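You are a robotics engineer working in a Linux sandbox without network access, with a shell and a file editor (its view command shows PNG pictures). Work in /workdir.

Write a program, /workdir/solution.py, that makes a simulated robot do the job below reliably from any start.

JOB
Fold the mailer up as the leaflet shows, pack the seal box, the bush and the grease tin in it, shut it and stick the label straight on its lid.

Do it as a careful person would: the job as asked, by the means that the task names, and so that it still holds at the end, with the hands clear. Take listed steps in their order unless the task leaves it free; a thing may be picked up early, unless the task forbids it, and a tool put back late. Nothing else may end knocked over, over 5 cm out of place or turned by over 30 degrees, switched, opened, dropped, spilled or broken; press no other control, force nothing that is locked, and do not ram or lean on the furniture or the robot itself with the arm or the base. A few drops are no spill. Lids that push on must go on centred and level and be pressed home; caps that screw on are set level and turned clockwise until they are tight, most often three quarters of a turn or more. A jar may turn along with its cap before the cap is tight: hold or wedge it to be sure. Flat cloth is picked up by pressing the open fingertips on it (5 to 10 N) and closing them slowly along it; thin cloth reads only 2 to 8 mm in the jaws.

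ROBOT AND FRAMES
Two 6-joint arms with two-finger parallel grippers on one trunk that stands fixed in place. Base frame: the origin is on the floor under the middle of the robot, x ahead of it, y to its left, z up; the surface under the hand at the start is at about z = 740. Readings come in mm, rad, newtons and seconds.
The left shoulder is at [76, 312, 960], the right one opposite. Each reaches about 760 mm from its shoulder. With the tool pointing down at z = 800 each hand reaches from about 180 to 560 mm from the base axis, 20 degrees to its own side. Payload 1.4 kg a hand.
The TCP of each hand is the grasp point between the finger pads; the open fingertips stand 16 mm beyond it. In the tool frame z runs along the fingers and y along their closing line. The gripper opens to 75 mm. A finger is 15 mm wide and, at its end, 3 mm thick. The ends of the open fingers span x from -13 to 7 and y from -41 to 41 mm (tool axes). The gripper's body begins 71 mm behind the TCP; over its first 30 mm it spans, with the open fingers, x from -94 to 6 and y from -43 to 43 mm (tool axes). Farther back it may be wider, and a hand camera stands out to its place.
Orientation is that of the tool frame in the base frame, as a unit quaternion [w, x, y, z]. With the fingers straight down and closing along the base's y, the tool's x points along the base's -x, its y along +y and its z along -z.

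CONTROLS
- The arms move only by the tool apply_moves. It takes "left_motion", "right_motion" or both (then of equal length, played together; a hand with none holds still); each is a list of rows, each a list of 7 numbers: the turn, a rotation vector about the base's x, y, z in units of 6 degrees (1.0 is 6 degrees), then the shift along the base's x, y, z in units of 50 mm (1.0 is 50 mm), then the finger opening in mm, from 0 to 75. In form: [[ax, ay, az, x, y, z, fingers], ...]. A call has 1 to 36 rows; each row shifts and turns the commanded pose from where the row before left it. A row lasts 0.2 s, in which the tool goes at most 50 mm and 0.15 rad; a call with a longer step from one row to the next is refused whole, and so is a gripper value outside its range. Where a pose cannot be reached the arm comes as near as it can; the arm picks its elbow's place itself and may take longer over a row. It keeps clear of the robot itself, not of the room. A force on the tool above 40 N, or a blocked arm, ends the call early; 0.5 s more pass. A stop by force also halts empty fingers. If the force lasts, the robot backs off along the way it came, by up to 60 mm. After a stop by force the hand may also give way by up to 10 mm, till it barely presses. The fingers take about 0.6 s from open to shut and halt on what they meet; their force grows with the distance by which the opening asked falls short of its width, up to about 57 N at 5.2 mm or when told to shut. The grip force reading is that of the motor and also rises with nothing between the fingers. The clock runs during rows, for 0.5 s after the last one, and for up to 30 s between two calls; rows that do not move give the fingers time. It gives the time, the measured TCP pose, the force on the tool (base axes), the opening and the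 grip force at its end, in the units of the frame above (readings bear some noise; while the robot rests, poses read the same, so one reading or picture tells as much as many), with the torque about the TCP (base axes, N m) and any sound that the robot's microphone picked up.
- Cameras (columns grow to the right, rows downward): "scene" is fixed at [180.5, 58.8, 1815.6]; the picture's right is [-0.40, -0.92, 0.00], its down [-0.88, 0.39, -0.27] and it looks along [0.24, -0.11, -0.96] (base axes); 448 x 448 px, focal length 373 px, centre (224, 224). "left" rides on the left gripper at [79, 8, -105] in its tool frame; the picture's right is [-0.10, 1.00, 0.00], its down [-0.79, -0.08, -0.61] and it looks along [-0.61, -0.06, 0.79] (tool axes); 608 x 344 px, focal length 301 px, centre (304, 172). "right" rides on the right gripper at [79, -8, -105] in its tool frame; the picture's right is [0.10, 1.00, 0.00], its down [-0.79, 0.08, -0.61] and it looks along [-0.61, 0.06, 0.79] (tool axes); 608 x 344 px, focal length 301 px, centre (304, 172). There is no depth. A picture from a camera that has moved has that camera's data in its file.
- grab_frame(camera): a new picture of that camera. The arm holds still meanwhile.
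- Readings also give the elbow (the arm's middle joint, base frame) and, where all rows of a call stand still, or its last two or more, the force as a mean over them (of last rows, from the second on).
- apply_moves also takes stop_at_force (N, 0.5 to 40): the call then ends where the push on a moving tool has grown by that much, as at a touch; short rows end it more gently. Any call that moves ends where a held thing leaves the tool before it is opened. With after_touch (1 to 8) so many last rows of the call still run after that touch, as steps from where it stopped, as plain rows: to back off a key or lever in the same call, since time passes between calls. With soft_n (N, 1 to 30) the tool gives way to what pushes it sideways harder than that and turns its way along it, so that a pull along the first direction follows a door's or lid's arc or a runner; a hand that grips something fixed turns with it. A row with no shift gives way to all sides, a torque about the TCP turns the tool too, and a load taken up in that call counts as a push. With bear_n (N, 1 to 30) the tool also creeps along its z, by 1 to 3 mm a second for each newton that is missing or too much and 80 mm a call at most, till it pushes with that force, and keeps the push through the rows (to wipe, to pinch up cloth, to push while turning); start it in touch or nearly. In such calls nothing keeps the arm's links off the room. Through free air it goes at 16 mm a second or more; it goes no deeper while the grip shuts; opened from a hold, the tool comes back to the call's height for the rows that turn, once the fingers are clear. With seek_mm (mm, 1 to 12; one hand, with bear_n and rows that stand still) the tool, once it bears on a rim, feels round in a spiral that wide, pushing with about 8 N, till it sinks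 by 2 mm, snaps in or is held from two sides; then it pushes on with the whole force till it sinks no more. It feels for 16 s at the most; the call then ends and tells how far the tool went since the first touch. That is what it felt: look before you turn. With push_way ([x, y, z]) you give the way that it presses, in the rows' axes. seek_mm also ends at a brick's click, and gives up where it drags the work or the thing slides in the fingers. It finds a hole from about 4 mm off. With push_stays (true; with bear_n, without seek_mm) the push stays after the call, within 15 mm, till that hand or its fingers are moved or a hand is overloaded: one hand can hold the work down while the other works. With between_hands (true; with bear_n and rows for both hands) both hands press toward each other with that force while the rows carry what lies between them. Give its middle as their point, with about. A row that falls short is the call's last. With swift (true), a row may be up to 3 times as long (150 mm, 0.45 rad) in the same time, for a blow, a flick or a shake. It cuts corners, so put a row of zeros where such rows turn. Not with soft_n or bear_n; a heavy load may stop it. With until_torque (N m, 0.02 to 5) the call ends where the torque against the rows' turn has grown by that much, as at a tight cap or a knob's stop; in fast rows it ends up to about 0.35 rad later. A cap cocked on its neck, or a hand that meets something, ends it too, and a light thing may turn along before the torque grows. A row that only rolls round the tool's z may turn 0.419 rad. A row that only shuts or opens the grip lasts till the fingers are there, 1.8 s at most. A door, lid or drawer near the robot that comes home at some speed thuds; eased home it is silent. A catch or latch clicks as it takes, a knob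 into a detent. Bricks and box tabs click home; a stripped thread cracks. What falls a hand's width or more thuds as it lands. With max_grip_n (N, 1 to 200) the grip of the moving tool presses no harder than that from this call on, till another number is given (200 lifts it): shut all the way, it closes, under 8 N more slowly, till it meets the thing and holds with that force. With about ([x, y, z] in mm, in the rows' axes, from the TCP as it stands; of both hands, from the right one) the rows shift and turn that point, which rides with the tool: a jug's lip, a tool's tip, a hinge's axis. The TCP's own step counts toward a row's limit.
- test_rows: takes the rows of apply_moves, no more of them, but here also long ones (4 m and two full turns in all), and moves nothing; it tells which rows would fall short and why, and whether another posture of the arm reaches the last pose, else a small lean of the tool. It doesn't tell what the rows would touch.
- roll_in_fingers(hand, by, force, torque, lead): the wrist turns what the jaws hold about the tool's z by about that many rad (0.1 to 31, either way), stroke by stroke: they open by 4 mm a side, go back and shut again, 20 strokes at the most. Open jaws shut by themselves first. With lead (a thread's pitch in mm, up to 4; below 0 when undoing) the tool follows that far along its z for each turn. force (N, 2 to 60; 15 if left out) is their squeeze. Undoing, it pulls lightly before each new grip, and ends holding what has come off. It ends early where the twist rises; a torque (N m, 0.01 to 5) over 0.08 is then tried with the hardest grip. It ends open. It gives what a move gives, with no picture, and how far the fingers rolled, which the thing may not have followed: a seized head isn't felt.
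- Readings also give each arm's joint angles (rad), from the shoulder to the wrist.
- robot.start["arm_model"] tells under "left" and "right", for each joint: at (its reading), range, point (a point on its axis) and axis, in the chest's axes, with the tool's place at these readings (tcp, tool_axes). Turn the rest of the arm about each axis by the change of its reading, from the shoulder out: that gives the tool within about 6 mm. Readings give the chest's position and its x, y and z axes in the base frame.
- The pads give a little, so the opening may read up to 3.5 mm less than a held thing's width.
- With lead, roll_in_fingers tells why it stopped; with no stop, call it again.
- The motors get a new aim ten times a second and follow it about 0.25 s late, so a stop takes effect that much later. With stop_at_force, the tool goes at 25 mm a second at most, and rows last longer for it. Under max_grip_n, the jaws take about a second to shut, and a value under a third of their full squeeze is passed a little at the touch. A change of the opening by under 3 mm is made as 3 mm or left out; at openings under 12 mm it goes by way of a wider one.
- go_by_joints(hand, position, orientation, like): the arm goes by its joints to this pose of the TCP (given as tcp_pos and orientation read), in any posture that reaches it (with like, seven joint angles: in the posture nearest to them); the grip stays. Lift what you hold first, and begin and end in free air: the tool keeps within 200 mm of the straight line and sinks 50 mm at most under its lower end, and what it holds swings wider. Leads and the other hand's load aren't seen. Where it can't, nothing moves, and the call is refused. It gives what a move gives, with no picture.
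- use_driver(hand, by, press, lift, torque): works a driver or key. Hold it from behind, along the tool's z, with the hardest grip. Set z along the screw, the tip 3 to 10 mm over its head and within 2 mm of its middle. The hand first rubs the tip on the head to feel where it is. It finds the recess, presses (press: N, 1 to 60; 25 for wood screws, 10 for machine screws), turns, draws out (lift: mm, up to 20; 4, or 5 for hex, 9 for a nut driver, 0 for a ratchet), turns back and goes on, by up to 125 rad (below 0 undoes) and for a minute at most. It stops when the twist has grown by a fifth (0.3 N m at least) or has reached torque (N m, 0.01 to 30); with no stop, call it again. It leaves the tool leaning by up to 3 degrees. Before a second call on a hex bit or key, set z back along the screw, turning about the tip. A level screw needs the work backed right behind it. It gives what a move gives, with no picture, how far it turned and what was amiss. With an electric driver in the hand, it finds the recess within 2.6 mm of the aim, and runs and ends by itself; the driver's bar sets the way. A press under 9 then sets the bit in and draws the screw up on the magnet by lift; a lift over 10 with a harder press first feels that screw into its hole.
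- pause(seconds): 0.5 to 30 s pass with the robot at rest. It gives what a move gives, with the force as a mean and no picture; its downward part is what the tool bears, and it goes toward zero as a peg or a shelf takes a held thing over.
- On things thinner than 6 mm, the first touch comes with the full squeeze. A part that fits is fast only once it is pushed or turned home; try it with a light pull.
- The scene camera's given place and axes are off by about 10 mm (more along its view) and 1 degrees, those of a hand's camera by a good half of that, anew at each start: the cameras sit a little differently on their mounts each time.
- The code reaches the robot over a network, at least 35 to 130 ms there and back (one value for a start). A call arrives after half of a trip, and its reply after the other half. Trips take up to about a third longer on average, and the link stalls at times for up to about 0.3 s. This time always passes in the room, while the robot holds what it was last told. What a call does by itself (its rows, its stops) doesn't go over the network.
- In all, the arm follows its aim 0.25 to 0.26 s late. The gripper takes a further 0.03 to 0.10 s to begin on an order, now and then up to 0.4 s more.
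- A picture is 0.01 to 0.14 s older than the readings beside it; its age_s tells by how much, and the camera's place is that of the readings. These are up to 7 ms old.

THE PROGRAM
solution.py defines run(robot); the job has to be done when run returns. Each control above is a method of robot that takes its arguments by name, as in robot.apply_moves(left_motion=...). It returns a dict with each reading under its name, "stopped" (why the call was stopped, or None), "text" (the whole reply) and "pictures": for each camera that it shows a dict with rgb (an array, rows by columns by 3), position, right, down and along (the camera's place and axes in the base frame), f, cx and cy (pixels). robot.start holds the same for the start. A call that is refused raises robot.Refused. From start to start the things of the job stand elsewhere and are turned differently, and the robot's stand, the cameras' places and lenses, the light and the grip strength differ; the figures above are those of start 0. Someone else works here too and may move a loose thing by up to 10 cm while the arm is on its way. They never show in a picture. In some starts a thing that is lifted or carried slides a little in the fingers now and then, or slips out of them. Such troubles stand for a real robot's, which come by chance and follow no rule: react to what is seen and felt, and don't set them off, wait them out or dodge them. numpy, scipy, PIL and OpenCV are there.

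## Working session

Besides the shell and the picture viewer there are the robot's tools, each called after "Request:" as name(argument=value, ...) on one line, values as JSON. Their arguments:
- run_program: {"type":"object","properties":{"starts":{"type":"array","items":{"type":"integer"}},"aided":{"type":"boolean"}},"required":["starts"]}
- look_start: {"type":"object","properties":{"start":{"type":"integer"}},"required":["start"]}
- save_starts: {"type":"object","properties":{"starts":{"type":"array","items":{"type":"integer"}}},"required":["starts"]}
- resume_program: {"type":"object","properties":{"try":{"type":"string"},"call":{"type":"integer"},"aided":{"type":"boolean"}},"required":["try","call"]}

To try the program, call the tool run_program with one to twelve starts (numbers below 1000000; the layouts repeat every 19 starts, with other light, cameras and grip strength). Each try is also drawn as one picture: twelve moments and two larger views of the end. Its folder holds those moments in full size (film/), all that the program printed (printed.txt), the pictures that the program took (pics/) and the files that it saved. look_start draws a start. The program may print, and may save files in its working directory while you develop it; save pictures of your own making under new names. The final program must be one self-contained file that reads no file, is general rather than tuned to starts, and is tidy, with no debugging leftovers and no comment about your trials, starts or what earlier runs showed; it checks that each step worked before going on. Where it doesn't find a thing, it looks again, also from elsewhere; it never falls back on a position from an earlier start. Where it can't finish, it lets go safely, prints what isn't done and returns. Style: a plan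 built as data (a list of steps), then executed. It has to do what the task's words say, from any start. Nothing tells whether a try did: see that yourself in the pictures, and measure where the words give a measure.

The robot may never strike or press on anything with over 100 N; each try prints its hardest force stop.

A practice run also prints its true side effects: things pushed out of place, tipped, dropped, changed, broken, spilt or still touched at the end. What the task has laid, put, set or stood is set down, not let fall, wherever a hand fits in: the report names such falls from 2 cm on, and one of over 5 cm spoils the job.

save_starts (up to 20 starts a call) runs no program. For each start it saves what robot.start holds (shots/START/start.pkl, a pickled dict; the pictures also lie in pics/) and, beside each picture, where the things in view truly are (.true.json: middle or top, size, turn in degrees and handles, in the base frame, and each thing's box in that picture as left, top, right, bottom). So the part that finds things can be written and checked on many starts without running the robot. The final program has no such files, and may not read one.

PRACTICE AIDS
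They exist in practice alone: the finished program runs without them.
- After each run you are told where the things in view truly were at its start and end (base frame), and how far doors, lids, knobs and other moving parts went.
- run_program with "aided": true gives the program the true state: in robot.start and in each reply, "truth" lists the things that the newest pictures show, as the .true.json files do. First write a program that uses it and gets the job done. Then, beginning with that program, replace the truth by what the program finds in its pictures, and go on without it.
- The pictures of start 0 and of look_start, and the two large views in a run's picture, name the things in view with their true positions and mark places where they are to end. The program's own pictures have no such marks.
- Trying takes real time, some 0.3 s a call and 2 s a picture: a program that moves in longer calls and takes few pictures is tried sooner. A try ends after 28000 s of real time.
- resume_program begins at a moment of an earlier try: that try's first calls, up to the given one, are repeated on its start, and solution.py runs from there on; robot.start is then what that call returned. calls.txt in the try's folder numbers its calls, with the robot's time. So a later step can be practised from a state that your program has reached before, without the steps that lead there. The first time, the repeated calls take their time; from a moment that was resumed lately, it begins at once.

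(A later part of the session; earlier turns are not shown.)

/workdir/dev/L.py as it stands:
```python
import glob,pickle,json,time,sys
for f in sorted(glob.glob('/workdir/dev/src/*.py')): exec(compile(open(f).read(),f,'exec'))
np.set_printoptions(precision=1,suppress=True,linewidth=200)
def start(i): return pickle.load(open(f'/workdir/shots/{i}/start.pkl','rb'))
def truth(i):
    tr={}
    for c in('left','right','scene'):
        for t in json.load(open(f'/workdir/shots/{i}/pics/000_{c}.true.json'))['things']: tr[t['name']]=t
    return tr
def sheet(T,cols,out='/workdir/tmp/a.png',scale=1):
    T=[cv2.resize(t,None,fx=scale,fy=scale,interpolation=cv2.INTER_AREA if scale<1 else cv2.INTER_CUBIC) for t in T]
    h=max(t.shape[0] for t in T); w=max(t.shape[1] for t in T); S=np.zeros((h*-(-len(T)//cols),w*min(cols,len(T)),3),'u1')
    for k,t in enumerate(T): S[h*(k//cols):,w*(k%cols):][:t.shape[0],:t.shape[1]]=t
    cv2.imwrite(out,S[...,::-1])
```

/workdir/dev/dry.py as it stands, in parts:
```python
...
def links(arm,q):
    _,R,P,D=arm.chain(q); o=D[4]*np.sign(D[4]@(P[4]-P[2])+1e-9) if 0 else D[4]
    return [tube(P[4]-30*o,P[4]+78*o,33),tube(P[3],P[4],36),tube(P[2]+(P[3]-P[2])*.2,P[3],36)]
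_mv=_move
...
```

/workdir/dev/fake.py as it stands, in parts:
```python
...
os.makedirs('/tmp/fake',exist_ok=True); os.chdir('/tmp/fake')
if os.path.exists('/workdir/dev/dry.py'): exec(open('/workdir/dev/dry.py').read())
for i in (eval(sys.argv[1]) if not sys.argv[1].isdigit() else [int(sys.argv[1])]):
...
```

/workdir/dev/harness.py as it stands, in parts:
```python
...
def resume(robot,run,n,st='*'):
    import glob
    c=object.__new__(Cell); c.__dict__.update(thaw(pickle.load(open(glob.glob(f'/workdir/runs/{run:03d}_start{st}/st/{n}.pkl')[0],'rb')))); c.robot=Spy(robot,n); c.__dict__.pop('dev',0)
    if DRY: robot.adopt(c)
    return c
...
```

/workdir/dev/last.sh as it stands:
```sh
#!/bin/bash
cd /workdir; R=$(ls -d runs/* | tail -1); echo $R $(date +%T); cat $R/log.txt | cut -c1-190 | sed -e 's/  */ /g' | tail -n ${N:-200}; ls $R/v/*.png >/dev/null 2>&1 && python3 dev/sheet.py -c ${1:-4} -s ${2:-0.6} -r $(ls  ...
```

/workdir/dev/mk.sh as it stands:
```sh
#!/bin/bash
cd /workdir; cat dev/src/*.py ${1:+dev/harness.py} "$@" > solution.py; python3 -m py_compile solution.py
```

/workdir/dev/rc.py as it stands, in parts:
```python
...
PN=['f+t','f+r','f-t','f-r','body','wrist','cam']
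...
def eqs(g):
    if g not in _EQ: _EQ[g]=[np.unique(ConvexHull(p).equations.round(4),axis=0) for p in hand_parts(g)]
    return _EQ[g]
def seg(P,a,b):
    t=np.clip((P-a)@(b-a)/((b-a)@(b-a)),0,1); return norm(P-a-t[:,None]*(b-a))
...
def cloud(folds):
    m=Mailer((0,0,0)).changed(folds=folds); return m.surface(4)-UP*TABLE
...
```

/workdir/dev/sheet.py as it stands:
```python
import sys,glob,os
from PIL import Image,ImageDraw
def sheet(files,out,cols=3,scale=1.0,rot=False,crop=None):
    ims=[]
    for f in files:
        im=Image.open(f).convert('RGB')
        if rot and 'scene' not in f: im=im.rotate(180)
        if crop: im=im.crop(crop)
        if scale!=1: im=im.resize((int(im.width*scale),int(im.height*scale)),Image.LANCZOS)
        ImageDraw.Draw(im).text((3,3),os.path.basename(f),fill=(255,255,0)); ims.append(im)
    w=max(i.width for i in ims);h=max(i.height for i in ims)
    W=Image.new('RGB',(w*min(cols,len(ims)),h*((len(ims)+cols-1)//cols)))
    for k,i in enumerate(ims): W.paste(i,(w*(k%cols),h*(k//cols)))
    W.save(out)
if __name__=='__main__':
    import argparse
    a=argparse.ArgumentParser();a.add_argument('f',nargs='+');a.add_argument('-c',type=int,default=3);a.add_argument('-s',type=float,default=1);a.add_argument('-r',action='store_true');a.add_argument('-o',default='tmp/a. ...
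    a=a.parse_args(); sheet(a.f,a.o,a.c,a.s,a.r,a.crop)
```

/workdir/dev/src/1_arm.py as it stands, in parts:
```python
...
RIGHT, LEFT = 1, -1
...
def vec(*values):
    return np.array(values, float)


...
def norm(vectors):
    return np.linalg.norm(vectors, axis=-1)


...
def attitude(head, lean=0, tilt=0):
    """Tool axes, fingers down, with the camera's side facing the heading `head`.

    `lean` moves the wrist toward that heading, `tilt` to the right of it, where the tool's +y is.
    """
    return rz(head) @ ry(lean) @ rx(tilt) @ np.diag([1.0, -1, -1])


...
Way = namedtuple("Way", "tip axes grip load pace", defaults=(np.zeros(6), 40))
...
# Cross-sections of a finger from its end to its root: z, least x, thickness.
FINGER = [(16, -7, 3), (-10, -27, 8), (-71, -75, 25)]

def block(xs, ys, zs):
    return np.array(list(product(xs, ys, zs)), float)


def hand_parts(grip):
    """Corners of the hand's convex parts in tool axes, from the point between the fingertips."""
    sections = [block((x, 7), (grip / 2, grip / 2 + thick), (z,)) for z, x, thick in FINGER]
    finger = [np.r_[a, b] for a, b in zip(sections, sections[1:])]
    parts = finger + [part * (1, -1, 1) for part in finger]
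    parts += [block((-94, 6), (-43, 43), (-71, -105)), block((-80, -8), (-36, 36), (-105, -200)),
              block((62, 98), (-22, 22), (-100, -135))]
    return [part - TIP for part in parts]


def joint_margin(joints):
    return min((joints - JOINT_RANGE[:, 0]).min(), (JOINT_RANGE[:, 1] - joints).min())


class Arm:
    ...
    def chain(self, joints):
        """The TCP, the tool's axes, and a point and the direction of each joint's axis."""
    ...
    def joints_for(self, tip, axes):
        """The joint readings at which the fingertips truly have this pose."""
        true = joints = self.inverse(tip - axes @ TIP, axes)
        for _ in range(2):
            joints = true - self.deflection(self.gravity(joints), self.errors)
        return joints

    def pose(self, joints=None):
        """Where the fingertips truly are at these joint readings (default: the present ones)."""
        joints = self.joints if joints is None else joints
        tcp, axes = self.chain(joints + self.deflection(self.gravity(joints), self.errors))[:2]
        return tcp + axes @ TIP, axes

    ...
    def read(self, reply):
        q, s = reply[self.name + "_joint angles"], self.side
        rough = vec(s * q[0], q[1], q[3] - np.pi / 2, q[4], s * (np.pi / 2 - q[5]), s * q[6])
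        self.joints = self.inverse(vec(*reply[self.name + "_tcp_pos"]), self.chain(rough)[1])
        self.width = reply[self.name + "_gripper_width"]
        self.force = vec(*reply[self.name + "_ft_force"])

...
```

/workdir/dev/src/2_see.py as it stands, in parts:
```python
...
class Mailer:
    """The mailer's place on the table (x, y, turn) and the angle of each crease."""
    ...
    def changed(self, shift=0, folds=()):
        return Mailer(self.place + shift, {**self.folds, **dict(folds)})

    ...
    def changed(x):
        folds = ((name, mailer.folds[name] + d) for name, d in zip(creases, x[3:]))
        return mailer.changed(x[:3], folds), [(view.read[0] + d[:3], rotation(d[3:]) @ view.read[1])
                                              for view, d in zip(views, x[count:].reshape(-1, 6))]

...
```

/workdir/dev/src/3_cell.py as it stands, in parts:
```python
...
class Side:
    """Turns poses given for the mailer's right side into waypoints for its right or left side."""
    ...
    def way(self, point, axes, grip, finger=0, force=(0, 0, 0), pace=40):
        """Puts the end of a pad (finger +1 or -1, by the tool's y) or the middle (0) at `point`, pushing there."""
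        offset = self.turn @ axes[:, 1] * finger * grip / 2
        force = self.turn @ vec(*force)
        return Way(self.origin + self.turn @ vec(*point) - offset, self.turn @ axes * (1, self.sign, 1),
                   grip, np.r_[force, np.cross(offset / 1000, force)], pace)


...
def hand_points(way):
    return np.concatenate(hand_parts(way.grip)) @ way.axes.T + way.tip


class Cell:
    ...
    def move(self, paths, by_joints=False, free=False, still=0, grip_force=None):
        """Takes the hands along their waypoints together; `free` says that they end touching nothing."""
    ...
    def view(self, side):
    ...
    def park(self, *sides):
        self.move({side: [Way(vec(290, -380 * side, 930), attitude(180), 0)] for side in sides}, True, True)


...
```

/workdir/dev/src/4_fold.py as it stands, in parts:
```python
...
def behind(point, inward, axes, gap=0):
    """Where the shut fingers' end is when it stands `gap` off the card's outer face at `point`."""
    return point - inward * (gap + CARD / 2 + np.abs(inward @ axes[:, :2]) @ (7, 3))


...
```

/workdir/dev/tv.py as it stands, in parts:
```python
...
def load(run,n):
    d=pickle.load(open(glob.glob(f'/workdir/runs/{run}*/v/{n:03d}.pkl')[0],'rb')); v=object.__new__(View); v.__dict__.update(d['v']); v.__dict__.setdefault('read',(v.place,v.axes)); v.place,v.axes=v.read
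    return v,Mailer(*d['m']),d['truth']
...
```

Request:
resume_program(try="039_start5", call=118, aided=true)

```text
start 5: the program ran to its end; ended at 361 s after 93 calls; force stops 0; side effects: none; picture: runs/042_start5/film.png
truly, at the start (base frame, mm): mailer middle [440.0, -51.0, 741.0], turned -91.0 degrees; seal box middle [476.0, 268.0, 748.0], turned -32.0 degrees; mailer inside top [444.0, -51.0, 743.0], turned -91.0 degrees; bush middle [608.0, 206.0, 749.0], turned 171.0 degrees; grease tin middle [608.0, 294.0, 749.0], turned -75.0 degrees; label middle [626.0, -426.0, 815.0], turned -94.0 degrees; mailer front wall middle [357.0, -50.0, 741.0], turned to 0.0 degrees (shut 90.0, open 0.0); mailer right front ear middle [357.0, -161.0, 741.0], turned to -0.0 degrees (shut 90.0, open 0.0); mailer left front ear middle [359.0, 61.0, 741.0], turned to -0.0 degrees (shut 90.0, open 0.0); mailer right outer wall middle [439.0, -171.0, 741.0], turned to -0.0 degrees (shut 90.0, open 0.0); mailer right wall top middle [438.0, -204.0, 741.0], turned to 0.0 degrees (shut 90.0, open 0.0); mailer left outer wall middle [441.0, 70.0, 741.0], turned to -0.0 degrees (shut 90.0, open 0.0); mailer right inner wall middle [438.0, -236.0, 741.0], turned to 0.0 degrees (shut 90.0, open 0.0); mailer left wall top middle [442.0, 103.0, 741.0], turned to 0.0 degrees (shut 90.0, open 0.0); mailer back wall middle [524.0, -51.0, 741.0], turned to -0.0 degrees (shut 90.0, open 0.0); mailer right back ear middle [521.0, -163.0, 741.0], turned to 0.0 degrees (shut 90.0, open 0.0)
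truly, at the end (base frame, mm): mailer middle [398.0, -31.0, 742.0], turned -83.0 degrees; seal box middle [476.0, 268.0, 748.0], turned -32.0 degrees; mailer inside top [402.0, -31.0, 743.0], turned -83.0 degrees; bush middle [608.0, 206.0, 749.0], turned 171.0 degrees; grease tin middle [608.0, 294.0, 749.0], turned -75.0 degrees; label middle [626.0, -426.0, 815.0], turned -94.0 degrees; mailer left front ear middle [325.0, 72.0, 769.0], turned to 3.2 degrees (shut 90.0, open 0.0); mailer right front ear middle [370.0, -125.0, 775.0], turned to 85.2 degrees (shut 90.0, open 0.0); mailer right wall top middle [416.0, -183.0, 742.0], turned to 0.1 degrees (shut 90.0, open 0.0); mailer right inner wall middle [420.0, -216.0, 742.0], turned to 0.4 degrees (shut 90.0, open 0.0); mailer right outer wall middle [412.0, -151.0, 742.0], turned to -0.2 degrees (shut 90.0, open 0.0); mailer left wall top middle [379.0, 121.0, 742.0], turned to -0.2 degrees (shut 90.0, open 0.0); mailer front wall middle [336.0, -39.0, 770.0], turned to 75.0 degrees (shut 90.0, open 0.0); mailer left outer wall middle [383.0, 88.0, 742.0], turned to 0.2 degrees (shut 90.0, open 0.0); mailer left back ear middle [436.0, 64.0, 778.0], turned to 83.8 degrees (shut 90.0, open 0.0); mailer left inner wall middle [375.0, 153.0, 742.0], turned to 0.3 degrees (shut 90.0, open 0.0)
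truly, parts that move: mailer front wall turns from 90 (shut) to 0 (open) degrees: 0 at the start, 0 to 128.1 on the way, 75 at the end; mailer right front ear turns from 90 (shut) to 0 (open) degrees: -0 at the start, -0 to 167.3 on the way, 85.2 at the end; mailer left front ear turns from 90 (shut) to 0 (open) degrees: -0 at the start, -0 to 13.8 on the way, 3.2 at the end; mailer right outer wall turns from 90 (shut) to 0 (open) degrees: -0 at the start, -3.4 to 3.1 on the way, -0.2 at the end; mailer right wall top turns from 90 (shut) to 0 (open) degrees: 0 at the start, -0.3 to 1.3 on the way, 0.1 at the end; mailer left outer wall turns from 90 (shut) to 0 (open) degrees: -0 at the start, -0 to 2.5 on the way, 0.2 at the end; mailer right inner wall turns from 90 (shut) to 0 (open) degrees: 0 at the start, 0 to 1.2 on the way, 0.4 at the end; mailer left wall top turns from 90 (shut) to 0 (open) degrees: 0 at the start, -0.3 to 1.9 on the way, -0.2 at the end
```

```bash
cd /workdir; dev/last.sh 3 0.6 6
```

```text
runs/042_start5 23:04:24
 120 l at [-24 25 7] err [ -5.2 -8.4 -13.5] F [ 0. -0.5 27.5] cmd [ 0. 0. -22.] w 36 {'bw': 72, 'fw': 10, 'llw': 11}
 121 r at [ 37 -96 12] err [-0.5 1.1 2.8] F [ 1.8 -5.8 -0.7] cmd [0. 2.9 2.5] w 30 {'fw': 12, 'bw': 72, 'llw': 11}
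 122 r at [ 34 -88 19] err [ 2.6 -4.9 -1.1] F [ 0.8 -5.1 -0.1] cmd [0. 3. 2.5] w 30 {'fw': 16, 'bw': 72, 'llw': 11}
 123 r at [ 34 -85 26] err [ 2.6 -5.3 -0.2] F [ 1. -4.5 -0.7] cmd [-0. 3.8 3. ] w 30 {'fw': 24, 'bw': 72, 'llw': 11}
 124 r at [ 34 -80 32] err [ 3. -6.4 -0.6] F [ 2. -6.6 -0.4] cmd [-0. 4.6 3.3] w 30 {'bw': 72, 'fw': 30, 'llw': 11}
 125 r at [ 34 -76 37] err [ 3.3 -6.6 0.2] F [ 3.2 -9.5 1.3] cmd [0. 5.8 3.9] w 30 {'bw': 72, 'fw': 36, 'llw': 11}
 126 r at [ 34 -72 41] err [ 3.3 8. 13.8] F [ 6. -11. 8.3] cmd [0. 7.1 4.3] w 30 {'bw': 72, 'fw': 62, 'llw': 11}
 127 r at [ 39 -53 50] err [-9.1 18.6 17.9] F [-0.1 -3.4 -1.3] cmd [-0. 6.2 1.5] w 30 {'bw': 72, 'fw': 97, 'llw': 11}
 128 r at [ 39 -23 48] err [-3.1 -0.2 1.7] F [-0.7 -4.5 3.1] cmd [-0. 2.7 -1.3] w 30 {'bw': 72, 'fw': 115}
 129 r at [ 39 -15 44] err [-3.1 -0.3 1.8] F [ 1.5 -4.7 3.7] cmd [-0. 2.7 -2. ] w 30 {'bw': 72, 'fw': 126}
 130 r at [39 -9 38] err [-2.8 -5.7 5.9] F [ 2.2 -8.2 11.6] cmd [ 0. 2.6 -2.8] w 30 {'bw': 72, 'fw': 126}
 131 r at [39 -8 38] err [-2.5 -5.8 6. ] F [ 1.7 -10.4 14.8] cmd [-0. 3.6 -4.2] w 30 {'bw': 72, 'fw': 127}
 132 r at [39 -8 37] err [-2.3 -5.7 5.8] F [ 1.8 -10.7 14.7] cmd [ 0. 4.8 -5.5] w 30 {'bw': 72, 'fw': 127}
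 133 r at [39 -8 37] err [-2.3 -5.3 5.6] F [ 2.9 -10.3 15.5] cmd [ 0. 5.9 -6.8] w 30 {'bw': 72, 'fw': 128}
 134 r at [39 -8 37] err [-2.3 -5.3 5.6] F [ 2. -11.8 14.2] cmd [ 0. 5.9 -6.8] w 30 {'bw': 72, 'fw': 128}
 135 r at [39 -8 37] err [-2.3 -5.3 5.6] F [ 2.7 -10.4 13.2] cmd [ 0. 5.9 -6.8] w 30 {'bw': 72, 'fw': 128}
 136 r at [39 -8 37] err [-2.3 -5.3 5.6] F [ 1.5 -10. 13.1] cmd [ 0. 5.9 -6.8] w 30 {'bw': 72, 'fw': 128}
 142 pose [410.2 -22.9 -91.4] -truth [-7.8 -0.9 -0.4] {'fw': (68, -99), 'bw': (71, -99), 'llw': (10, 11)}
== call 142 t=247 front
 143 l at [-165 0 6] err [-2.4 -2.5 -4.1] F [ 0.5 -1. 19.4] cmd [ 0. 0. -15.] w 60 {'llw': 11, 'fw': 75, 'bw': 72}
 145 r at [124 59 29] err [-0.5 1.7 -0.4] F [-0.1 2.7 -0.7] cmd [-0.4 -0.9 0.3] w 0 {'rbe': 14}
 146 r at [120 47 33] err [-1. 0.3 -0.9] F [ 0.5 2.7 -0.5] cmd [-0.8 -0.9 0.3] w 0 {'rbe': 33}
 147 r at [110 37 37] err [ 1.1 2.1 -1.1] F [ 0.4 1. -0.8] cmd [-1.2 -0.6 0.2] w 0 {'rbe': 49, 'low': 2}
 148 r at [98 31 39] err [13.3 10.7 2.5] F [6.4 1. 0.9] cmd [-1.8 -0.3 0.1] w 0 {'rbe': 47, 'low': 2}
 149 r at [98 31 39] err [11.4 11.3 4.5] F [8.4 0.2 1.8] cmd [-3.9 -0.6 0.2] w 0 {'rbe': 48, 'low': 2}
 150 r at [97 31 39] err [11.6 11.9 6. ] F [7.8 0.7 2.4] cmd [-4. -0.5 0.2] w 0 {'rbe': 49, 'lwt': 2, 'low': 2}
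 151 r at [96 30 39] err [13.1 13.3 6.6] F [9. 0.8 3.2] cmd [-4. -0.4 0.1] w 0 {'rbe': 48, 'lwt': 2, 'low': 2}
 152 r at [96 30 39] err [13.2 13.2 6.5] F [8.5 1. 3. ] cmd [-4. -0.4 0.1] w 0 {'rbe': 48, 'lwt': 2, 'low': 2}
 153 r at [96 30 39] err [13.2 13.2 6.5] F [8.7 1.2 2.4] cmd [-4. -0.4 0.1] w 0 {'rbe': 48, 'lwt': 2, 'low': 2}
 154 r at [96 30 39] err [13.2 13.3 6.5] F [7.5 0.8 2.2] cmd [-4. -0.4 0.1] w 0 {'rbe': 48, 'lwt': 2, 'low': 2}
 155 r at [96 30 39] err [13.2 13.3 6.5] F [6.9 0.8 2.3] cmd [-4. -0.4 0.1] w 0 {'rbe': 48, 'lwt': 2, 'low': 2}
 156 r at [96 30 39] err [13.2 13.3 6.5] F [8.3 0.6 3. ] cmd [-4. -0.4 0.1] w 0 {'rbe': 48, 'lwt': 2, 'low': 2}
 157 r at [96 30 39] err [13.2 13.3 6.5] F [7.2 0.3 2.6] cmd [-4. -0.4 0.1] w 0 {'rbe': 48, 'lwt': 2, 'low': 2}
 163 pose [382.2 -31.7 -80. ] -truth [-5.8 2.3 0. ] {'fw': (75, 75), 'bw': (73, -99), 'rbe': (14, -99), 'rlw': (-1, -74), 'llw': (7, -23)}
== call 163 t=282 back ear
 164 l at [-165 0 6] err [-2.7 -4.5 -3.1] F [-1.7 -3.9 21.2] cmd [ 0. 0. -15.] w 60 {'llw': -23, 'fw': 75, 'bw': 74, 'rlw': -74}
 166 r at [123 -54 30] err [ 1.1 -2. 0.9] F [ 0.1 -1.4 0.9] cmd [-0.4 0.9 0.2] w 0 {'rfe': 9, 'rbe': 15, 'fw': 83}
 167 r at [120 -45 33] err [ 2.2 -4.7 -1.4] F [ 0.9 -3.4 -1. ] cmd [-0.9 1. 0.3] w 0 {'rfe': 18, 'rbe': 15, 'fw': 88}
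 168 r at [115 -39 35] err [0.1 1.4 2. ] F [ 1.8 -4.3 0.7] cmd [-1.9 1.4 0.4] w 0 {'rfe': 44, 'low': 2, 'rbe': 15, 'fw': 91}
 169 r at [104 -30 37] err [ 2.3 -2.1 0.4] F [ 2.3 0.5 -0.3] cmd [-2.3 0.6 0.2] w 0 {'rfe': 64, 'row': -2, 'rbe': 15, 'fw': 93}
 170 r at [ 94 -27 38] err [ 0. -3.9 0.7] F [ 2.7 -3.2 0.8] cmd [-3. -0.1 -0. ] w 0 {'rfe': 97, 'row': -2, 'rbe': 15, 'fw': 92}
 171 r at [ 81 -27 38] err [-0.2 -9.1 -0.4] F [ 2.4 -2.5 0. ] cmd [-2.9 -1.1 -0.3] w 0 {'rfe': 130, 'fw': 85, 'rbe': 15}
 172 r at [ 66 -33 36] err [ -1. -12.5 -2.1] F [ 0.9 -0.7 1.1] cmd [-1.9 -2. -0.5] w 0 {'rfe': 148, 'fw': 69, 'rbe': 15, 'bw': 73}
 173 r at [ 53 -53 31] err [ 4.5 -5. -1.8] F [0.5 0.2 0.9] cmd [-0.2 -1.3 -0.3] w 0 {'rfe': 167, 'fw': 64, 'rbe': 15, 'bw': 73}
 179 pose [381.1 -33.7 -79.8] -truth [-6.9 0.3 0.2] {'fw': (64, -99), 'bw': (72, -99), 'rfe': (85, 85), 'rbe': (15, 15), 'rlw': (-2, -74), 'llw': (5, -23)}
== call 179 t=305 front ear
 180 r at [165 0 6] err [ 0.2 -0.1 -4.1] F [ 0.9 0.3 17.4] cmd [ 0. 0. -15.] w 60 {'rbe': 15, 'rfe': 85, 'rlw': -74, 'bw': 73, 'fw': 64, 'llw': -23}
 182 l at [-124 58 29] err [ 1. -1. 0.8] F [ 0.7 3.2 -0.2] cmd [ 0.4 -0.9 0.3] w 0 {'lbe': 15, 'rbe': 15, 'llw': -23, 'rfe': 85}
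 183 l at [-118 44 34] err [-0.1 0.5 0.8] F [-0.6 0.1 -0.7] cmd [ 0.6 -0.6 0.2] w 0 {'lbe': 34, 'row': 2, 'rbe': 15, 'llw': -23, 'rfe': 85}
 184 l at [-108 34 37] err [-2.2 0.5 -1.4] F [-0.7 1.4 -1.3] cmd [ 0.8 -0.4 0.1] w 0 {'lbe': 54, 'rbe': 15, 'llw': -23, 'rfe': 85}
 185 l at [-96 29 39] err [-0.1 2.2 0.2] F [-1.4 -0.7 -0.3] cmd [ 1.4 -0.1 0. ] w 0 {'lbe': 77, 'row': 2, 'rbe': 15, 'llw': -26, 'rfe': 85}
 186 l at [-85 28 39] err [-0.6 3.8 2.7] F [-2.8 -0.4 0.1] cmd [ 1.5 0.4 -0.1] w 0 {'lbe': 101, 'row': 3, 'rbe': 15, 'llw': -26, 'rfe': 85, 'bw': 78}
 187 l at [-73 31 38] err [4.8 1.9 4.5] F [ 1.1 -0.5 -0.1] cmd [ 1.3 0.9 -0.3] w 0 {'lbe': 128, 'bw': 63, 'rbe': 15, 'rfe': 85, 'llw': -26}
 188 l at [-59 41 35] err [-0.6 -0.3 1.5] F [-1.8 -0.9 0.4] cmd [ 0.5 0.9 -0.3] w 0 {'lbe': 145, 'bw': 60, 'rbe': 15, 'rfe': 85, 'llw': -26}
 189 l at [-53 53 31] err [-3.4 0.8 1.2] F [-1.7 -1.3 0.5] cmd [ 0.2 1.2 -0.4] w 0 {'lbe': 161, 'bw': 57, 'rbe': 15, 'rfe': 85, 'llw': -26}
 195 pose [380. -33.3 -80. ] -truth [-8. 0.7 0. ] {'fw': (64, 64), 'bw': (55, -99), 'rfe': (86, 85), 'rbe': (15, -99), 'lbe': (83, 84), 'llw': (-6, -99)}
== call 195 t=335 back ear
 196 r at [165 0 6] err [ 2.5 -0.3 -4.4] F [ 0.6 0.6 17.7] cmd [ 0. 0. -15.] w 60 {'rbe': 15, 'rfe': 85, 'rlw': -74, 'fw': 64, 'bw': 57}
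 198 l at [-123 -60 29] err [4.3 1. 4.4] F [ 1.6 -1.3 -1.4] cmd [0.4 0.8 0.4] w 0 {'lfe': 4, 'rfe': 85, 'rbe': 15, 'lbe': 84}
 199 l at [-116 -46 36] err [-2. -7.2 -2.1] F [-1. -1. -0.3] cmd [0.3 0.2 0.1] w 0 {'lfe': 9, 'rfe': 85, 'rbe': 15, 'lbe': 84}
 200 l at [-111 -41 39] err [-2.6 -9. -2.8] F [-1.7 -2.6 -0.6] cmd [1.3 0.6 0.3] w 0 {'lfe': 14, 'row': 2, 'rfe': 85, 'rbe': 15, 'lbe': 84}
 201 l at [-105 -37 40] err [ 1.4 -13. -1.8] F [-2.7 -4.6 0.4] cmd [2.5 0.7 0.3] w 0 {'lfe': 12, 'row': 2, 'rfe': 85, 'rbe': 15, 'lbe': 84}
 202 l at [-94 -34 42] err [ 0.1 -16.5 -2.3] F [-4.1 -2.3 0.4] cmd [ 3.2 -0. -0. ] w 0 {'lfe': 4, 'row': 2, 'rfe': 85, 'rbe': 15, 'fw': 92, 'lbe': 84}
 203 l at [-81 -34 42] err [ 1.4 -16.9 -2. ] F [-3.1 -3.2 -0.3] cmd [ 3.1 -1.1 -0.5] w 0 {'lfe': 3, 'rfe': 85, 'fw': 92, 'rbe': 15, 'lbe': 84}
 204 l at [-63 -42 38] err [ 1.2 -15.6 -1.7] F [-1.6 -2.1 1. ] cmd [ 1.4 -1.7 -0.8] w 0 {'lfe': 3, 'fw': 92, 'rfe': 85, 'rbe': 15, 'lbe': 84}
 205 l at [-53 -58 31] err [-0.4 -8.1 1. ] F [-0.1 0.3 -0.2] cmd [ 0.1 -0.3 -0.2] w 0 {'lfe': 3, 'fw': 88, 'rfe': 85, 'rbe': 15, 'lbe': 84}
 211 pose [391.4 -30. -83.1] -truth [-6.6 1. -0.1] {'fw': (82, 75), 'bw': (56, -99), 'rfe': (84, 85), 'rbe': (14, -99), 'lfe': (0, 3), 'lbe': (83, 84), 'llw': (-24, -99)}
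== call 211 t=358 front ear
```

```bash
cd /workdir; ls runs/042_start5/film; sed -n 140,166p runs/042_start5/calls.txt | cut -c1-100; python3 dev/sheet.py -c 3 -s 0.9 runs/042_start5/film/0[2-7]*.png
```

```text
00_214s.png
01_215s.png
02_239s.png
03_249s.png
04_263s.png
05_278s.png
06_299s.png
07_307s.png
08_325s.png
09_337s.png
10_361s.png
11_361s.png
140 247.3 s grab_frame
141 247.4 s grab_frame
142 249.1 s grab_frame
143 252.7 s apply_moves
144 256.1 s apply_moves
145 257.6 s apply_moves
146 258.6 s apply_moves
147 259.6 s apply_moves
148 260.8 s apply_moves
149 261.8 s apply_moves
150 262.8 s apply_moves
151 263.9 s apply_moves
152 264.9 s apply_moves
153 265.9 s apply_moves
154 266.9 s apply_moves
155 268.0 s apply_moves
156 269.0 s apply_moves
157 270.0 s apply_moves
158 277.7 s apply_moves
159 279.7 s apply_moves
160 281.9 s apply_moves
161 282.1 s grab_frame
162 282.2 s grab_frame
163 283.7 s grab_frame
164 287.2 s apply_moves
165 290.4 s apply_moves
166 291.6 s apply_moves
```

View /workdir/tmp/a.png

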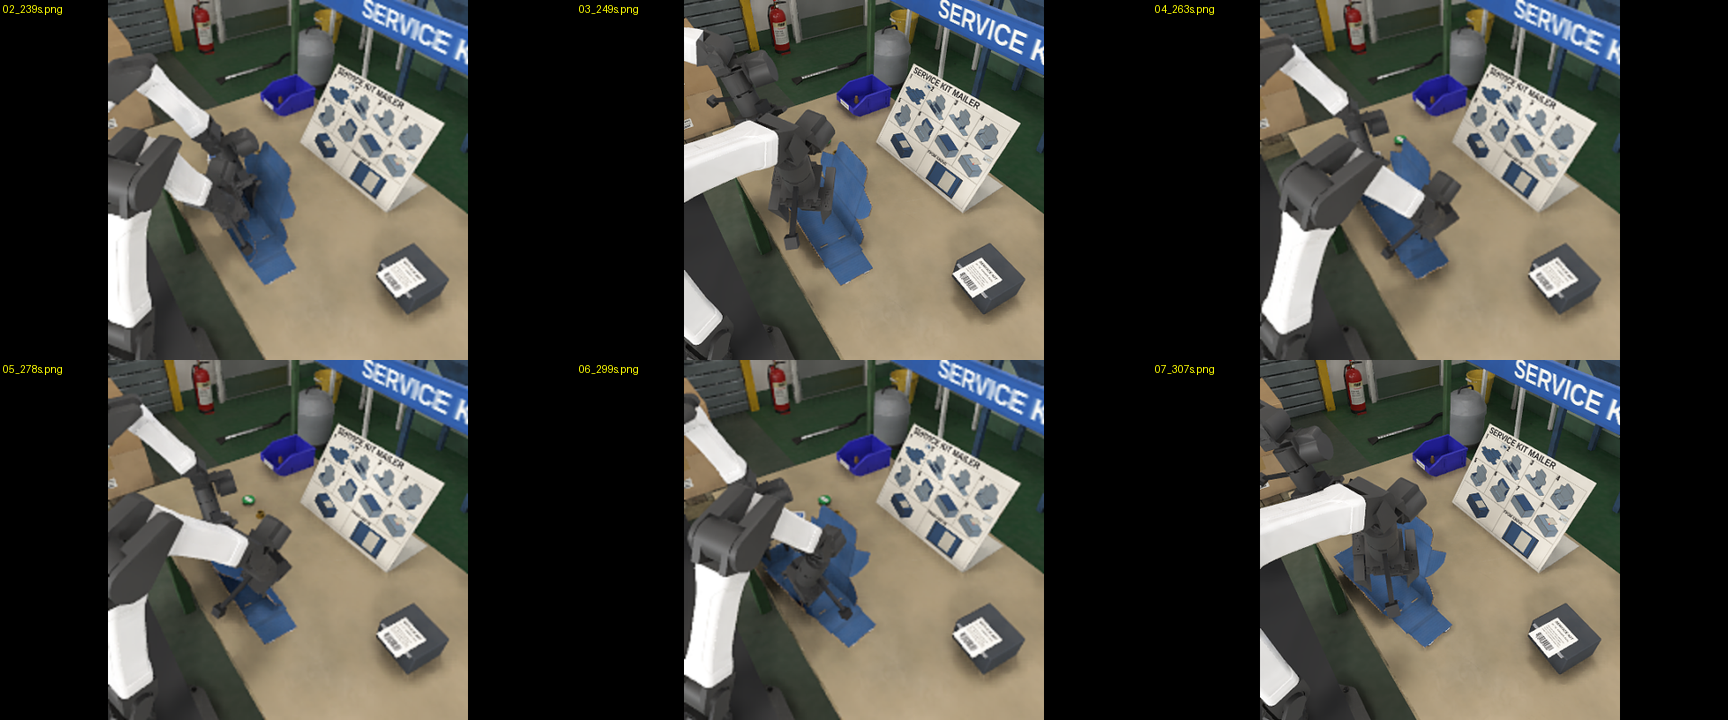

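```bash
cd /workdir; cat > dev/x4.py <<'E'
@guard
def run(robot):
    c=resume(robot,42,142,5); c.park(LEFT)
    c.move({RIGHT:[Way(vec(380,-100,990),attitude(180,0),0)]},True,True)
    c.move({LEFT:[Way(vec(400,170,1080),attitude(90,62),75)]},True,True,still=2)
    for h,g in((180,0),(180,75),(270,0),(270,75),(100,0)):
        c.move({RIGHT:[Way(vec(380,-100,990),attitude(h,0),g)]},True,True,still=4)
        v=c.view(LEFT); pickle.dump((v.place,v.axes,v.focal,v.centre,c.arms[RIGHT].pose(),c.arms[RIGHT].width,c.arms[RIGHT].chain(c.arms[RIGHT].joints)),open(f'h{c.robot.n}.pkl','wb'))
E
dev/mk.sh dev/x4.py; python3 dev/fake.py 5 2>&1| tail -8 | cut -c1-200
```

```text
    FAKE=Fake(i); print('--',i); run(FAKE)
                                 ~~~^^^^^^
  File "solution.py", line 1085, in run
  File "solution.py", line 1094, in run
  File "solution.py", line 1062, in traced
  File "<string>", line 35, in _move
  File "solution.py", line 653, in move
Trouble: the right hand cannot reach there
```

```bash
cd /workdir; cat > /tmp/a.py <<'E'
exec(open('/workdir/dev/rc.py').read())
for p in((330,-300,880),(360,-300,860),(340,-250,900)):
    print(p,[round(joint_margin(ARM[1].joints_for(vec(*p),attitude(h,0))),2) for h in(180,270,100)])
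for p in((340,-60,980),(340,-30,1000),(340,-60,940)):
    print(p,[round(joint_margin(ARM[-1].joints_for(vec(*p),attitude(h,l))),2) for h in(90,110) for l in(45,55,65)])
E
python3 /tmp/a.py
```

```text
(330, -300, 880) [np.float64(0.54), np.float64(0.56), np.float64(0.56)]
(360, -300, 860) [np.float64(0.58), np.float64(0.62), np.float64(0.62)]
(340, -250, 900) [np.float64(0.45), np.float64(0.47), np.float64(0.47)]
(340, -60, 980) [np.float64(0.87), np.float64(0.86), np.float64(0.73), np.float64(1.07), np.float64(1.09), np.float64(0.88)]
(340, -30, 1000) [np.float64(0.77), np.float64(0.81), np.float64(0.67), np.float64(0.98), np.float64(1.08), np.float64(0.87)]
(340, -60, 940) [np.float64(0.99), np.float64(0.86), np.float64(0.73), np.float64(1.19), np.float64(0.97), np.float64(0.78)]
```

```bash
cd /workdir; cat > dev/x4.py <<'E'
@guard
def run(robot):
    c=resume(robot,42,142,5); c.park(LEFT,RIGHT)
    c.move({RIGHT:[Way(vec(340,-330,850),attitude(180,0),0)]},True,True)
    c.move({LEFT:[Way(vec(330,-60,990),attitude(90,62),75)]},True,True,still=2)
    for h,g in((180,0),(180,75),(270,0),(90,0)):
        c.move({RIGHT:[Way(vec(340,-330,850),attitude(h,0),g)]},True,True,still=4)
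        v=c.view(LEFT); pickle.dump((v.place,v.axes,v.focal,v.centre,c.arms[RIGHT].pose(),c.arms[RIGHT].width,c.arms[RIGHT].chain(c.arms[RIGHT].joints)),open(f'h{c.robot.n}.pkl','wb'))
E
dev/mk.sh dev/x4.py; python3 dev/fake.py 5 2>&1| tail -8 | cut -c1-200
```

```text
-- 5
dry ok
```

Request:
resume_program(try="042_start5", call=142)

```text
start 5: the program ran to its end; ended at 273 s after 11 calls; force stops 0; side effects: none; picture: runs/043_start5/film.png
truly, at the start (base frame, mm): mailer middle [440.0, -51.0, 741.0], turned -91.0 degrees; seal box middle [476.0, 268.0, 748.0], turned -32.0 degrees; mailer inside top [444.0, -51.0, 743.0], turned -91.0 degrees; bush middle [608.0, 206.0, 749.0], turned 171.0 degrees; grease tin middle [608.0, 294.0, 749.0], turned -75.0 degrees; label middle [626.0, -426.0, 815.0], turned -94.0 degrees; mailer front wall middle [357.0, -50.0, 741.0], turned to 0.0 degrees (shut 90.0, open 0.0); mailer right front ear middle [357.0, -161.0, 741.0], turned to -0.0 degrees (shut 90.0, open 0.0); mailer left front ear middle [359.0, 61.0, 741.0], turned to -0.0 degrees (shut 90.0, open 0.0); mailer right outer wall middle [439.0, -171.0, 741.0], turned to -0.0 degrees (shut 90.0, open 0.0); mailer right wall top middle [438.0, -204.0, 741.0], turned to 0.0 degrees (shut 90.0, open 0.0); mailer left outer wall middle [441.0, 70.0, 741.0], turned to -0.0 degrees (shut 90.0, open 0.0); mailer right inner wall middle [438.0, -236.0, 741.0], turned to 0.0 degrees (shut 90.0, open 0.0); mailer left wall top middle [442.0, 103.0, 741.0], turned to 0.0 degrees (shut 90.0, open 0.0); mailer back wall middle [524.0, -51.0, 741.0], turned to -0.0 degrees (shut 90.0, open 0.0); mailer right back ear middle [521.0, -163.0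, 741.0], turned to 0.0 degrees (shut 90.0, open 0.0)
truly, at the end (base frame, mm): mailer middle [418.0, -22.0, 741.0], turned -91.0 degrees; seal box middle [476.0, 268.0, 748.0], turned -32.0 degrees; grease tin middle [608.0, 294.0, 749.0], turned -75.0 degrees; label middle [626.0, -426.0, 815.0], turned -94.0 degrees; mailer right inner wall middle [414.0, -208.0, 742.0], turned to 0.2 degrees (shut 90.0, open 0.0); mailer tuck flap middle [530.0, -25.0, 922.0], turned to -0.2 degrees (shut 90.0, open 0.0); mailer right wall top middle [414.0, -176.0, 742.0], turned to -0.2 degrees (shut 90.0, open 0.0); mailer right front ear middle [354.0, -132.0, 769.0], turned to 0.3 degrees (shut 90.0, open 0.0); mailer lid middle [506.0, -25.0, 848.0], turned to 0.9 degrees (shut 90.0, open 0.0); mailer right outer wall middle [415.0, -143.0, 742.0], turned to 0.0 degrees (shut 90.0, open 0.0); mailer right lid wing middle [504.0, -126.0, 848.0], turned to 0.0 degrees (shut 90.0, open 0.0); mailer left lid wing middle [505.0, 76.0, 849.0], turned to 10.7 degrees (shut 90.0, open 0.0); mailer back wall middle [481.0, -24.0, 770.0], turned to 71.6 degrees (shut 90.0, open 0.0); mailer left back ear middle [484.0, 87.0, 768.0], turned to -1.2 degrees (shut 90.0, open 0.0); mailer left outer wall middle [421.0, 98.0, 742.0], turned to 0.0 degrees (shut 90.0, open 0.0); mailer left wall top middle [422.0, 131.0, 742.0], turned to 0.0 degrees (shut 90.0, open 0.0)
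truly, parts that move: mailer front wall turns from 90 (shut) to 0 (open) degrees: 0 at the start, 0 to 128.1 on the way, 74.9 at the end; mailer right front ear turns from 90 (shut) to 0 (open) degrees: -0 at the start, -0 to 0.3 on the way, 0.3 at the end; mailer left front ear turns from 90 (shut) to 0 (open) degrees: -0 at the start, -0 to 0.1 on the way, 0.1 at the end; mailer right outer wall turns from 90 (shut) to 0 (open) degrees: -0 at the start, -0 to -0 on the way, 0 at the end; mailer right wall top turns from 90 (shut) to 0 (open) degrees: 0 at the start, -0.2 to 0 on the way, -0.2 at the end; mailer left outer wall turns from 90 (shut) to 0 (open) degrees: -0 at the start, -0 to -0 on the way, 0 at the end; mailer right inner wall turns from 90 (shut) to 0 (open) degrees: 0 at the start, 0 to 0.2 on the way, 0.2 at the end; mailer left wall top turns from 90 (shut) to 0 (open) degrees: 0 at the start, 0 to 0 on the way, 0 at the end
```

```bash
cd /workdir; cat > dev/hv.py <<'E'
exec(open('/workdir/dev/L.py').read())
import glob,pickle
out=[]
for f in sorted(glob.glob('runs/043_start5/h*.pkl')):
    n=int(f.split('/h')[1][:-4]); place,axes,foc,cen,(tip,A),w,ch=pickle.load(open(f,'rb')); im=cv2.imread(f'runs/043_start5/v/{n:03d}_left.png')
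    im=(255*(im/255.)**.6).astype(np.uint8); K=2; im=cv2.resize(im,None,fx=K,fy=K,interpolation=cv2.INTER_CUBIC)
    def pr(P): l=(P-place)@axes; return (l[:,:2]/l[:,2:]*foc+cen+.5)*K-.5
    for part in hand_parts(w): cv2.polylines(im,[cv2.convexHull(pr(part@A.T+tip).astype(np.int32))],True,(0,0,255),1)
    out.append(im[:,300:950][::-1,::-1])
cv2.imwrite('tmp/a.png',np.vstack([np.hstack(out[:2]),np.hstack(out[2:])]))
E
python3 dev/hv.py
```

```text
(no output)
```

View /workdir/tmp/a.png

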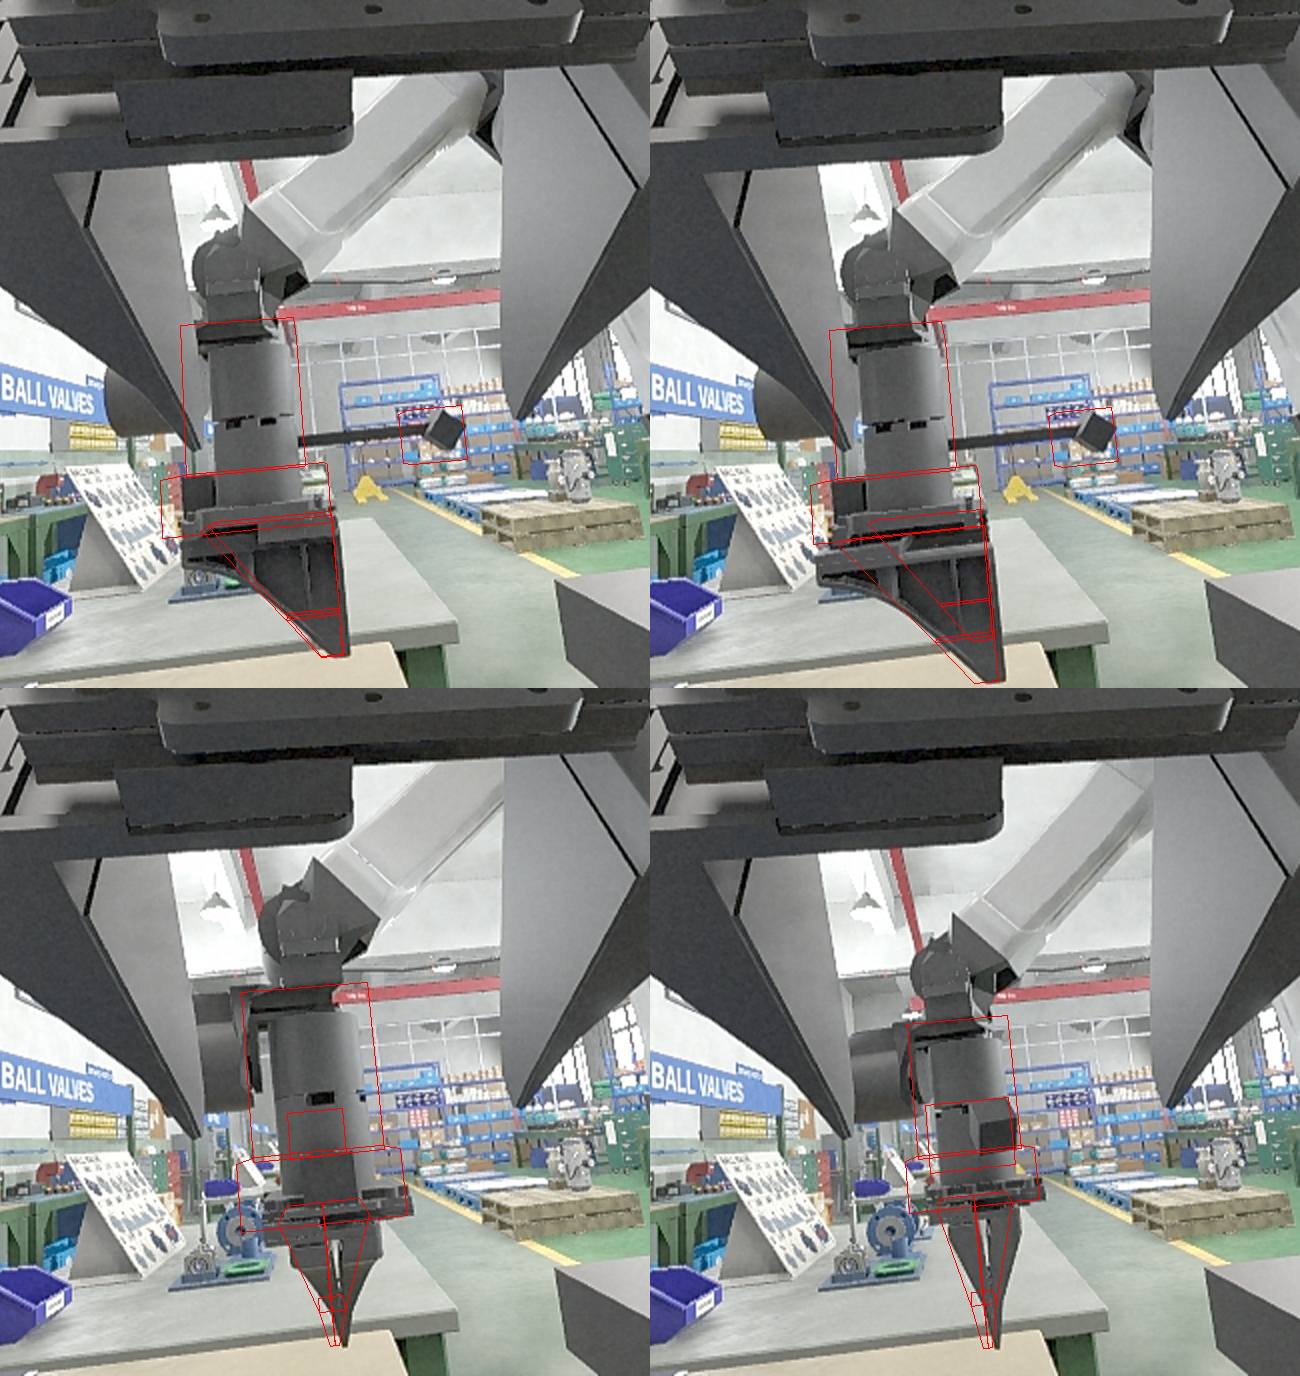

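```bash
cd /workdir; python3 - <<'E'
p='dev/src/1_arm.py'; s=open(p).read()
s=s.replace("FINGER = [(16, -7, 3), (-10, -27, 8), (-71, -75, 25)]","FINGER = [(16, -7, 3), (-12, -31, 9), (-57, -93, 21)]")
s=s.replace("parts += [block((-94, 6), (-43, 43), (-71, -105)), block((-80, -8), (-36, 36), (-105, -200)),\n              block((62, 98), (-22, 22), (-100, -135))]",
"half = max(43, grip / 2 + 22)\n    parts += [block((-94, 7), (-half, half), (-57, -100)), block((-77, -11), (-33, 33), (-100, -200)),\n              block((66, 96), (-20, 20), (-100, -130))]")
open(p,'w').write(s)
p='dev/dry.py'; s=open(p).read()
s=s.replace("P[4]+78*o,33","P[4]+88*o,32"); open(p,'w').write(s)
E
dev/mk.sh; cat dev/L.py | head -20; nproc
cat > dev/dp.py <<'E'
"""path search over attitudes: stations = [(label, point_fn(A) or point, folds)]"""
exec(open('/workdir/dev/rc.py').read())
from multiprocessing import Pool
def score2(point,A,grip,finger,P,places,near=12,extra=()):
    tip=vec(*point)-A[:,1]*finger*grip/2; L=(P-tip)@A; far=norm(P-point); d=[]
    for n,E in zip(PN,eqs(grip)):
        x=(L@E[:,:3].T+E[:,3]).max(1)-1.3; x=np.where((x<0)&(far>near+4),x-30,x)
        d.append(((x+np.maximum(0,(50-far)*.35))[far>near].min()*(1.5 if n[2:]=='t' else 1),n))
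    H=np.concatenate(hand_parts(grip))@A.T+tip; d.append((H[norm(H-tip)>60][:,2].min()-3,'T')); mm=9
    for X,Y in places:
        m=Mailer((X,Y,-90)); w=Side(m,RIGHT).way(tip,A,grip); q=ARM[1].joints_for(w.tip,w.axes); mm=min(mm,joint_margin(q)); W=hand_points(w); d.append((np.maximum(W[:,0]-150,np.maximum(W[:,2]-893,840-W[:,2])).min(),'slab'))
    _,_,J,D=ARM[1].chain(q); J=(J-m.origin)@m.axes; o=D[4]@m.axes
    d.append((min((seg(P,J[4],J[4]+58*o)-33).min(),(seg(P,J[3],J[4])-36).min(),(seg(P,J[2],J[3])-36).min()),'link'))
    return min(d),mm
def _job(k):
    lab,pt,folds=ST[k]; P=np.concatenate([cloud(f) for f in (folds if isinstance(folds,list) else [folds])]); out=[]
    for g in GRID:
        A=attitude(*g)
        if A[2,2]>-.45 or (OK and not OK(lab,A)): out.append((-99,'x',0)); continue
        (c,w),m=score2(pt(A) if callable(pt) else pt,A,GRIP,FING,P,PLC); out.append((c if m>.1 else -99,w,m))
    return out
def plan(st,grip=0,finger=0,heads=range(-135,46,15),leans=range(-10,51,10),tilts=range(-50,51,10),cap=20,w=.0025,places=((410,20),(390,-30)),ok=None):
    global ST,GRID,GRIP,FING,PLC,OK; ST,GRIP,FING,PLC,OK=st,grip,finger,places,ok; GRID=list(product(heads,leans,tilts))
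    with Pool(4) as p: S=p.map(_job,range(len(st)))
    Q=Rotation.from_matrix([attitude(*g) for g in GRID]).as_quat(); D=(2*np.degrees(np.arccos(np.clip(abs(Q@Q.T),0,1))))**2*w
    cost=[np.array([max(0,cap-c)**2/20+8*max(0,.35-m) for c,_,m in s]) for s in S]; acc=cost[0]; back=[]
    for c in cost[1:]: T=acc[:,None]+D; back.append(T.argmin(0)); acc=T.min(0)+c
    k=acc.argmin(); path=[k]
    for b in back[::-1]: k=b[k]; path.append(k)
    for (lab,*_),s,k in zip(st,S,path[::-1]): print(lab,GRID[k],round(s[k][0]),s[k][1],round(s[k][2],2),end=' | ')
    print()
def spot(folds,panel,u,v): return Side(Mailer((0,0,0)).changed(folds=folds),RIGHT).spot(panel,u,v)
E
cat > /tmp/a.py <<'E'
exec(open('/workdir/dev/dp.py').read())
for ear,end,walls in(('back ear',1,[{'back wall':b,'front wall':75} for b in(55,)]),('back ear',1,[{'back wall':b,'front wall':75} for b in(75,)]),('front ear',-1,[{'back wall':70,'front wall':b} for b in(72,)])):
    st=[]
    for a in(0,25,50,75,100,125,150,170):
        F=[{**w,'right '+ear:a} for w in walls]; p,i=spot(F[0],ear,123,82*end)
        st.append((a,lambda A,p=p,i=i:behind(p,i,A),F))
    plan(st)
E
time python3 /tmp/a.py
```

```text
import glob,pickle,json,time,sys
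for f in sorted(glob.glob('/workdir/dev/src/*.py')): exec(compile(open(f).read(),f,'exec'))
np.set_printoptions(precision=1,suppress=True,linewidth=200)
def start(i): return pickle.load(open(f'/workdir/shots/{i}/start.pkl','rb'))
def truth(i):
    tr={}
    for c in('left','right','scene'):
        for t in json.load(open(f'/workdir/shots/{i}/pics/000_{c}.true.json'))['things']: tr[t['name']]=t
    return tr
def sheet(T,cols,out='/workdir/tmp/a.png',scale=1):
    T=[cv2.resize(t,None,fx=scale,fy=scale,interpolation=cv2.INTER_AREA if scale<1 else cv2.INTER_CUBIC) for t in T]
    h=max(t.shape[0] for t in T); w=max(t.shape[1] for t in T); S=np.zeros((h*-(-len(T)//cols),w*min(cols,len(T)),3),'u1')
    for k,t in enumerate(T): S[h*(k//cols):,w*(k%cols):][:t.shape[0],:t.shape[1]]=t
    cv2.imwrite(out,S[...,::-1])
2
0 (-45, 40, 20) 19 f-t 0.75 | 25 (-60, 40, 10) 16 f-t 0.77 | 50 (-90, 30, -40) 17 f+t 0.88 | 75 (-90, 30, -40) 22 f+t 0.84 | 100 (-90, 30, -30) 21 f+t 0.84 | 125 (-90, 30, -20) 22 f+t 0.91 | 150 (-90, 30, -20) 22 f+t 0.96 | 170 (-90, 30, -10) 18 f-r 1.09 | 
0 (0, 10, 50) 19 f-r 0.61 | 25 (-15, 10, 40) 17 f-t 0.81 | 50 (-45, 30, 40) 15 body 0.83 | 75 (-75, 50, -20) 17 f+t 0.52 | 100 (-45, 50, 0) 19 f+t 0.57 | 125 (-30, 50, 10) 20 f+t 0.6 | 150 (-15, 40, 20) 21 f-t 0.73 | 170 (-15, 40, 30) 18 cam 0.7 | 
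0 (45, 30, 50) 17 f-t 0.12 | 25 (45, 30, 40) 19 f-t 0.27 | 50 (30, 40, 30) 17 f-t 0.48 | 75 (30, 50, 30) 19 f-t 0.57 | 100 (30, 50, 20) 21 f+t 0.42 | 125 (15, 50, 0) 21 f+t 0.5 | 150 (15, 40, -10) 20 f+t 0.51 | 170 (15, 40, -10) 19 f+r 0.55 | 
real	0m55.677s
user	1m48.030s
sys	0m0.336s
```

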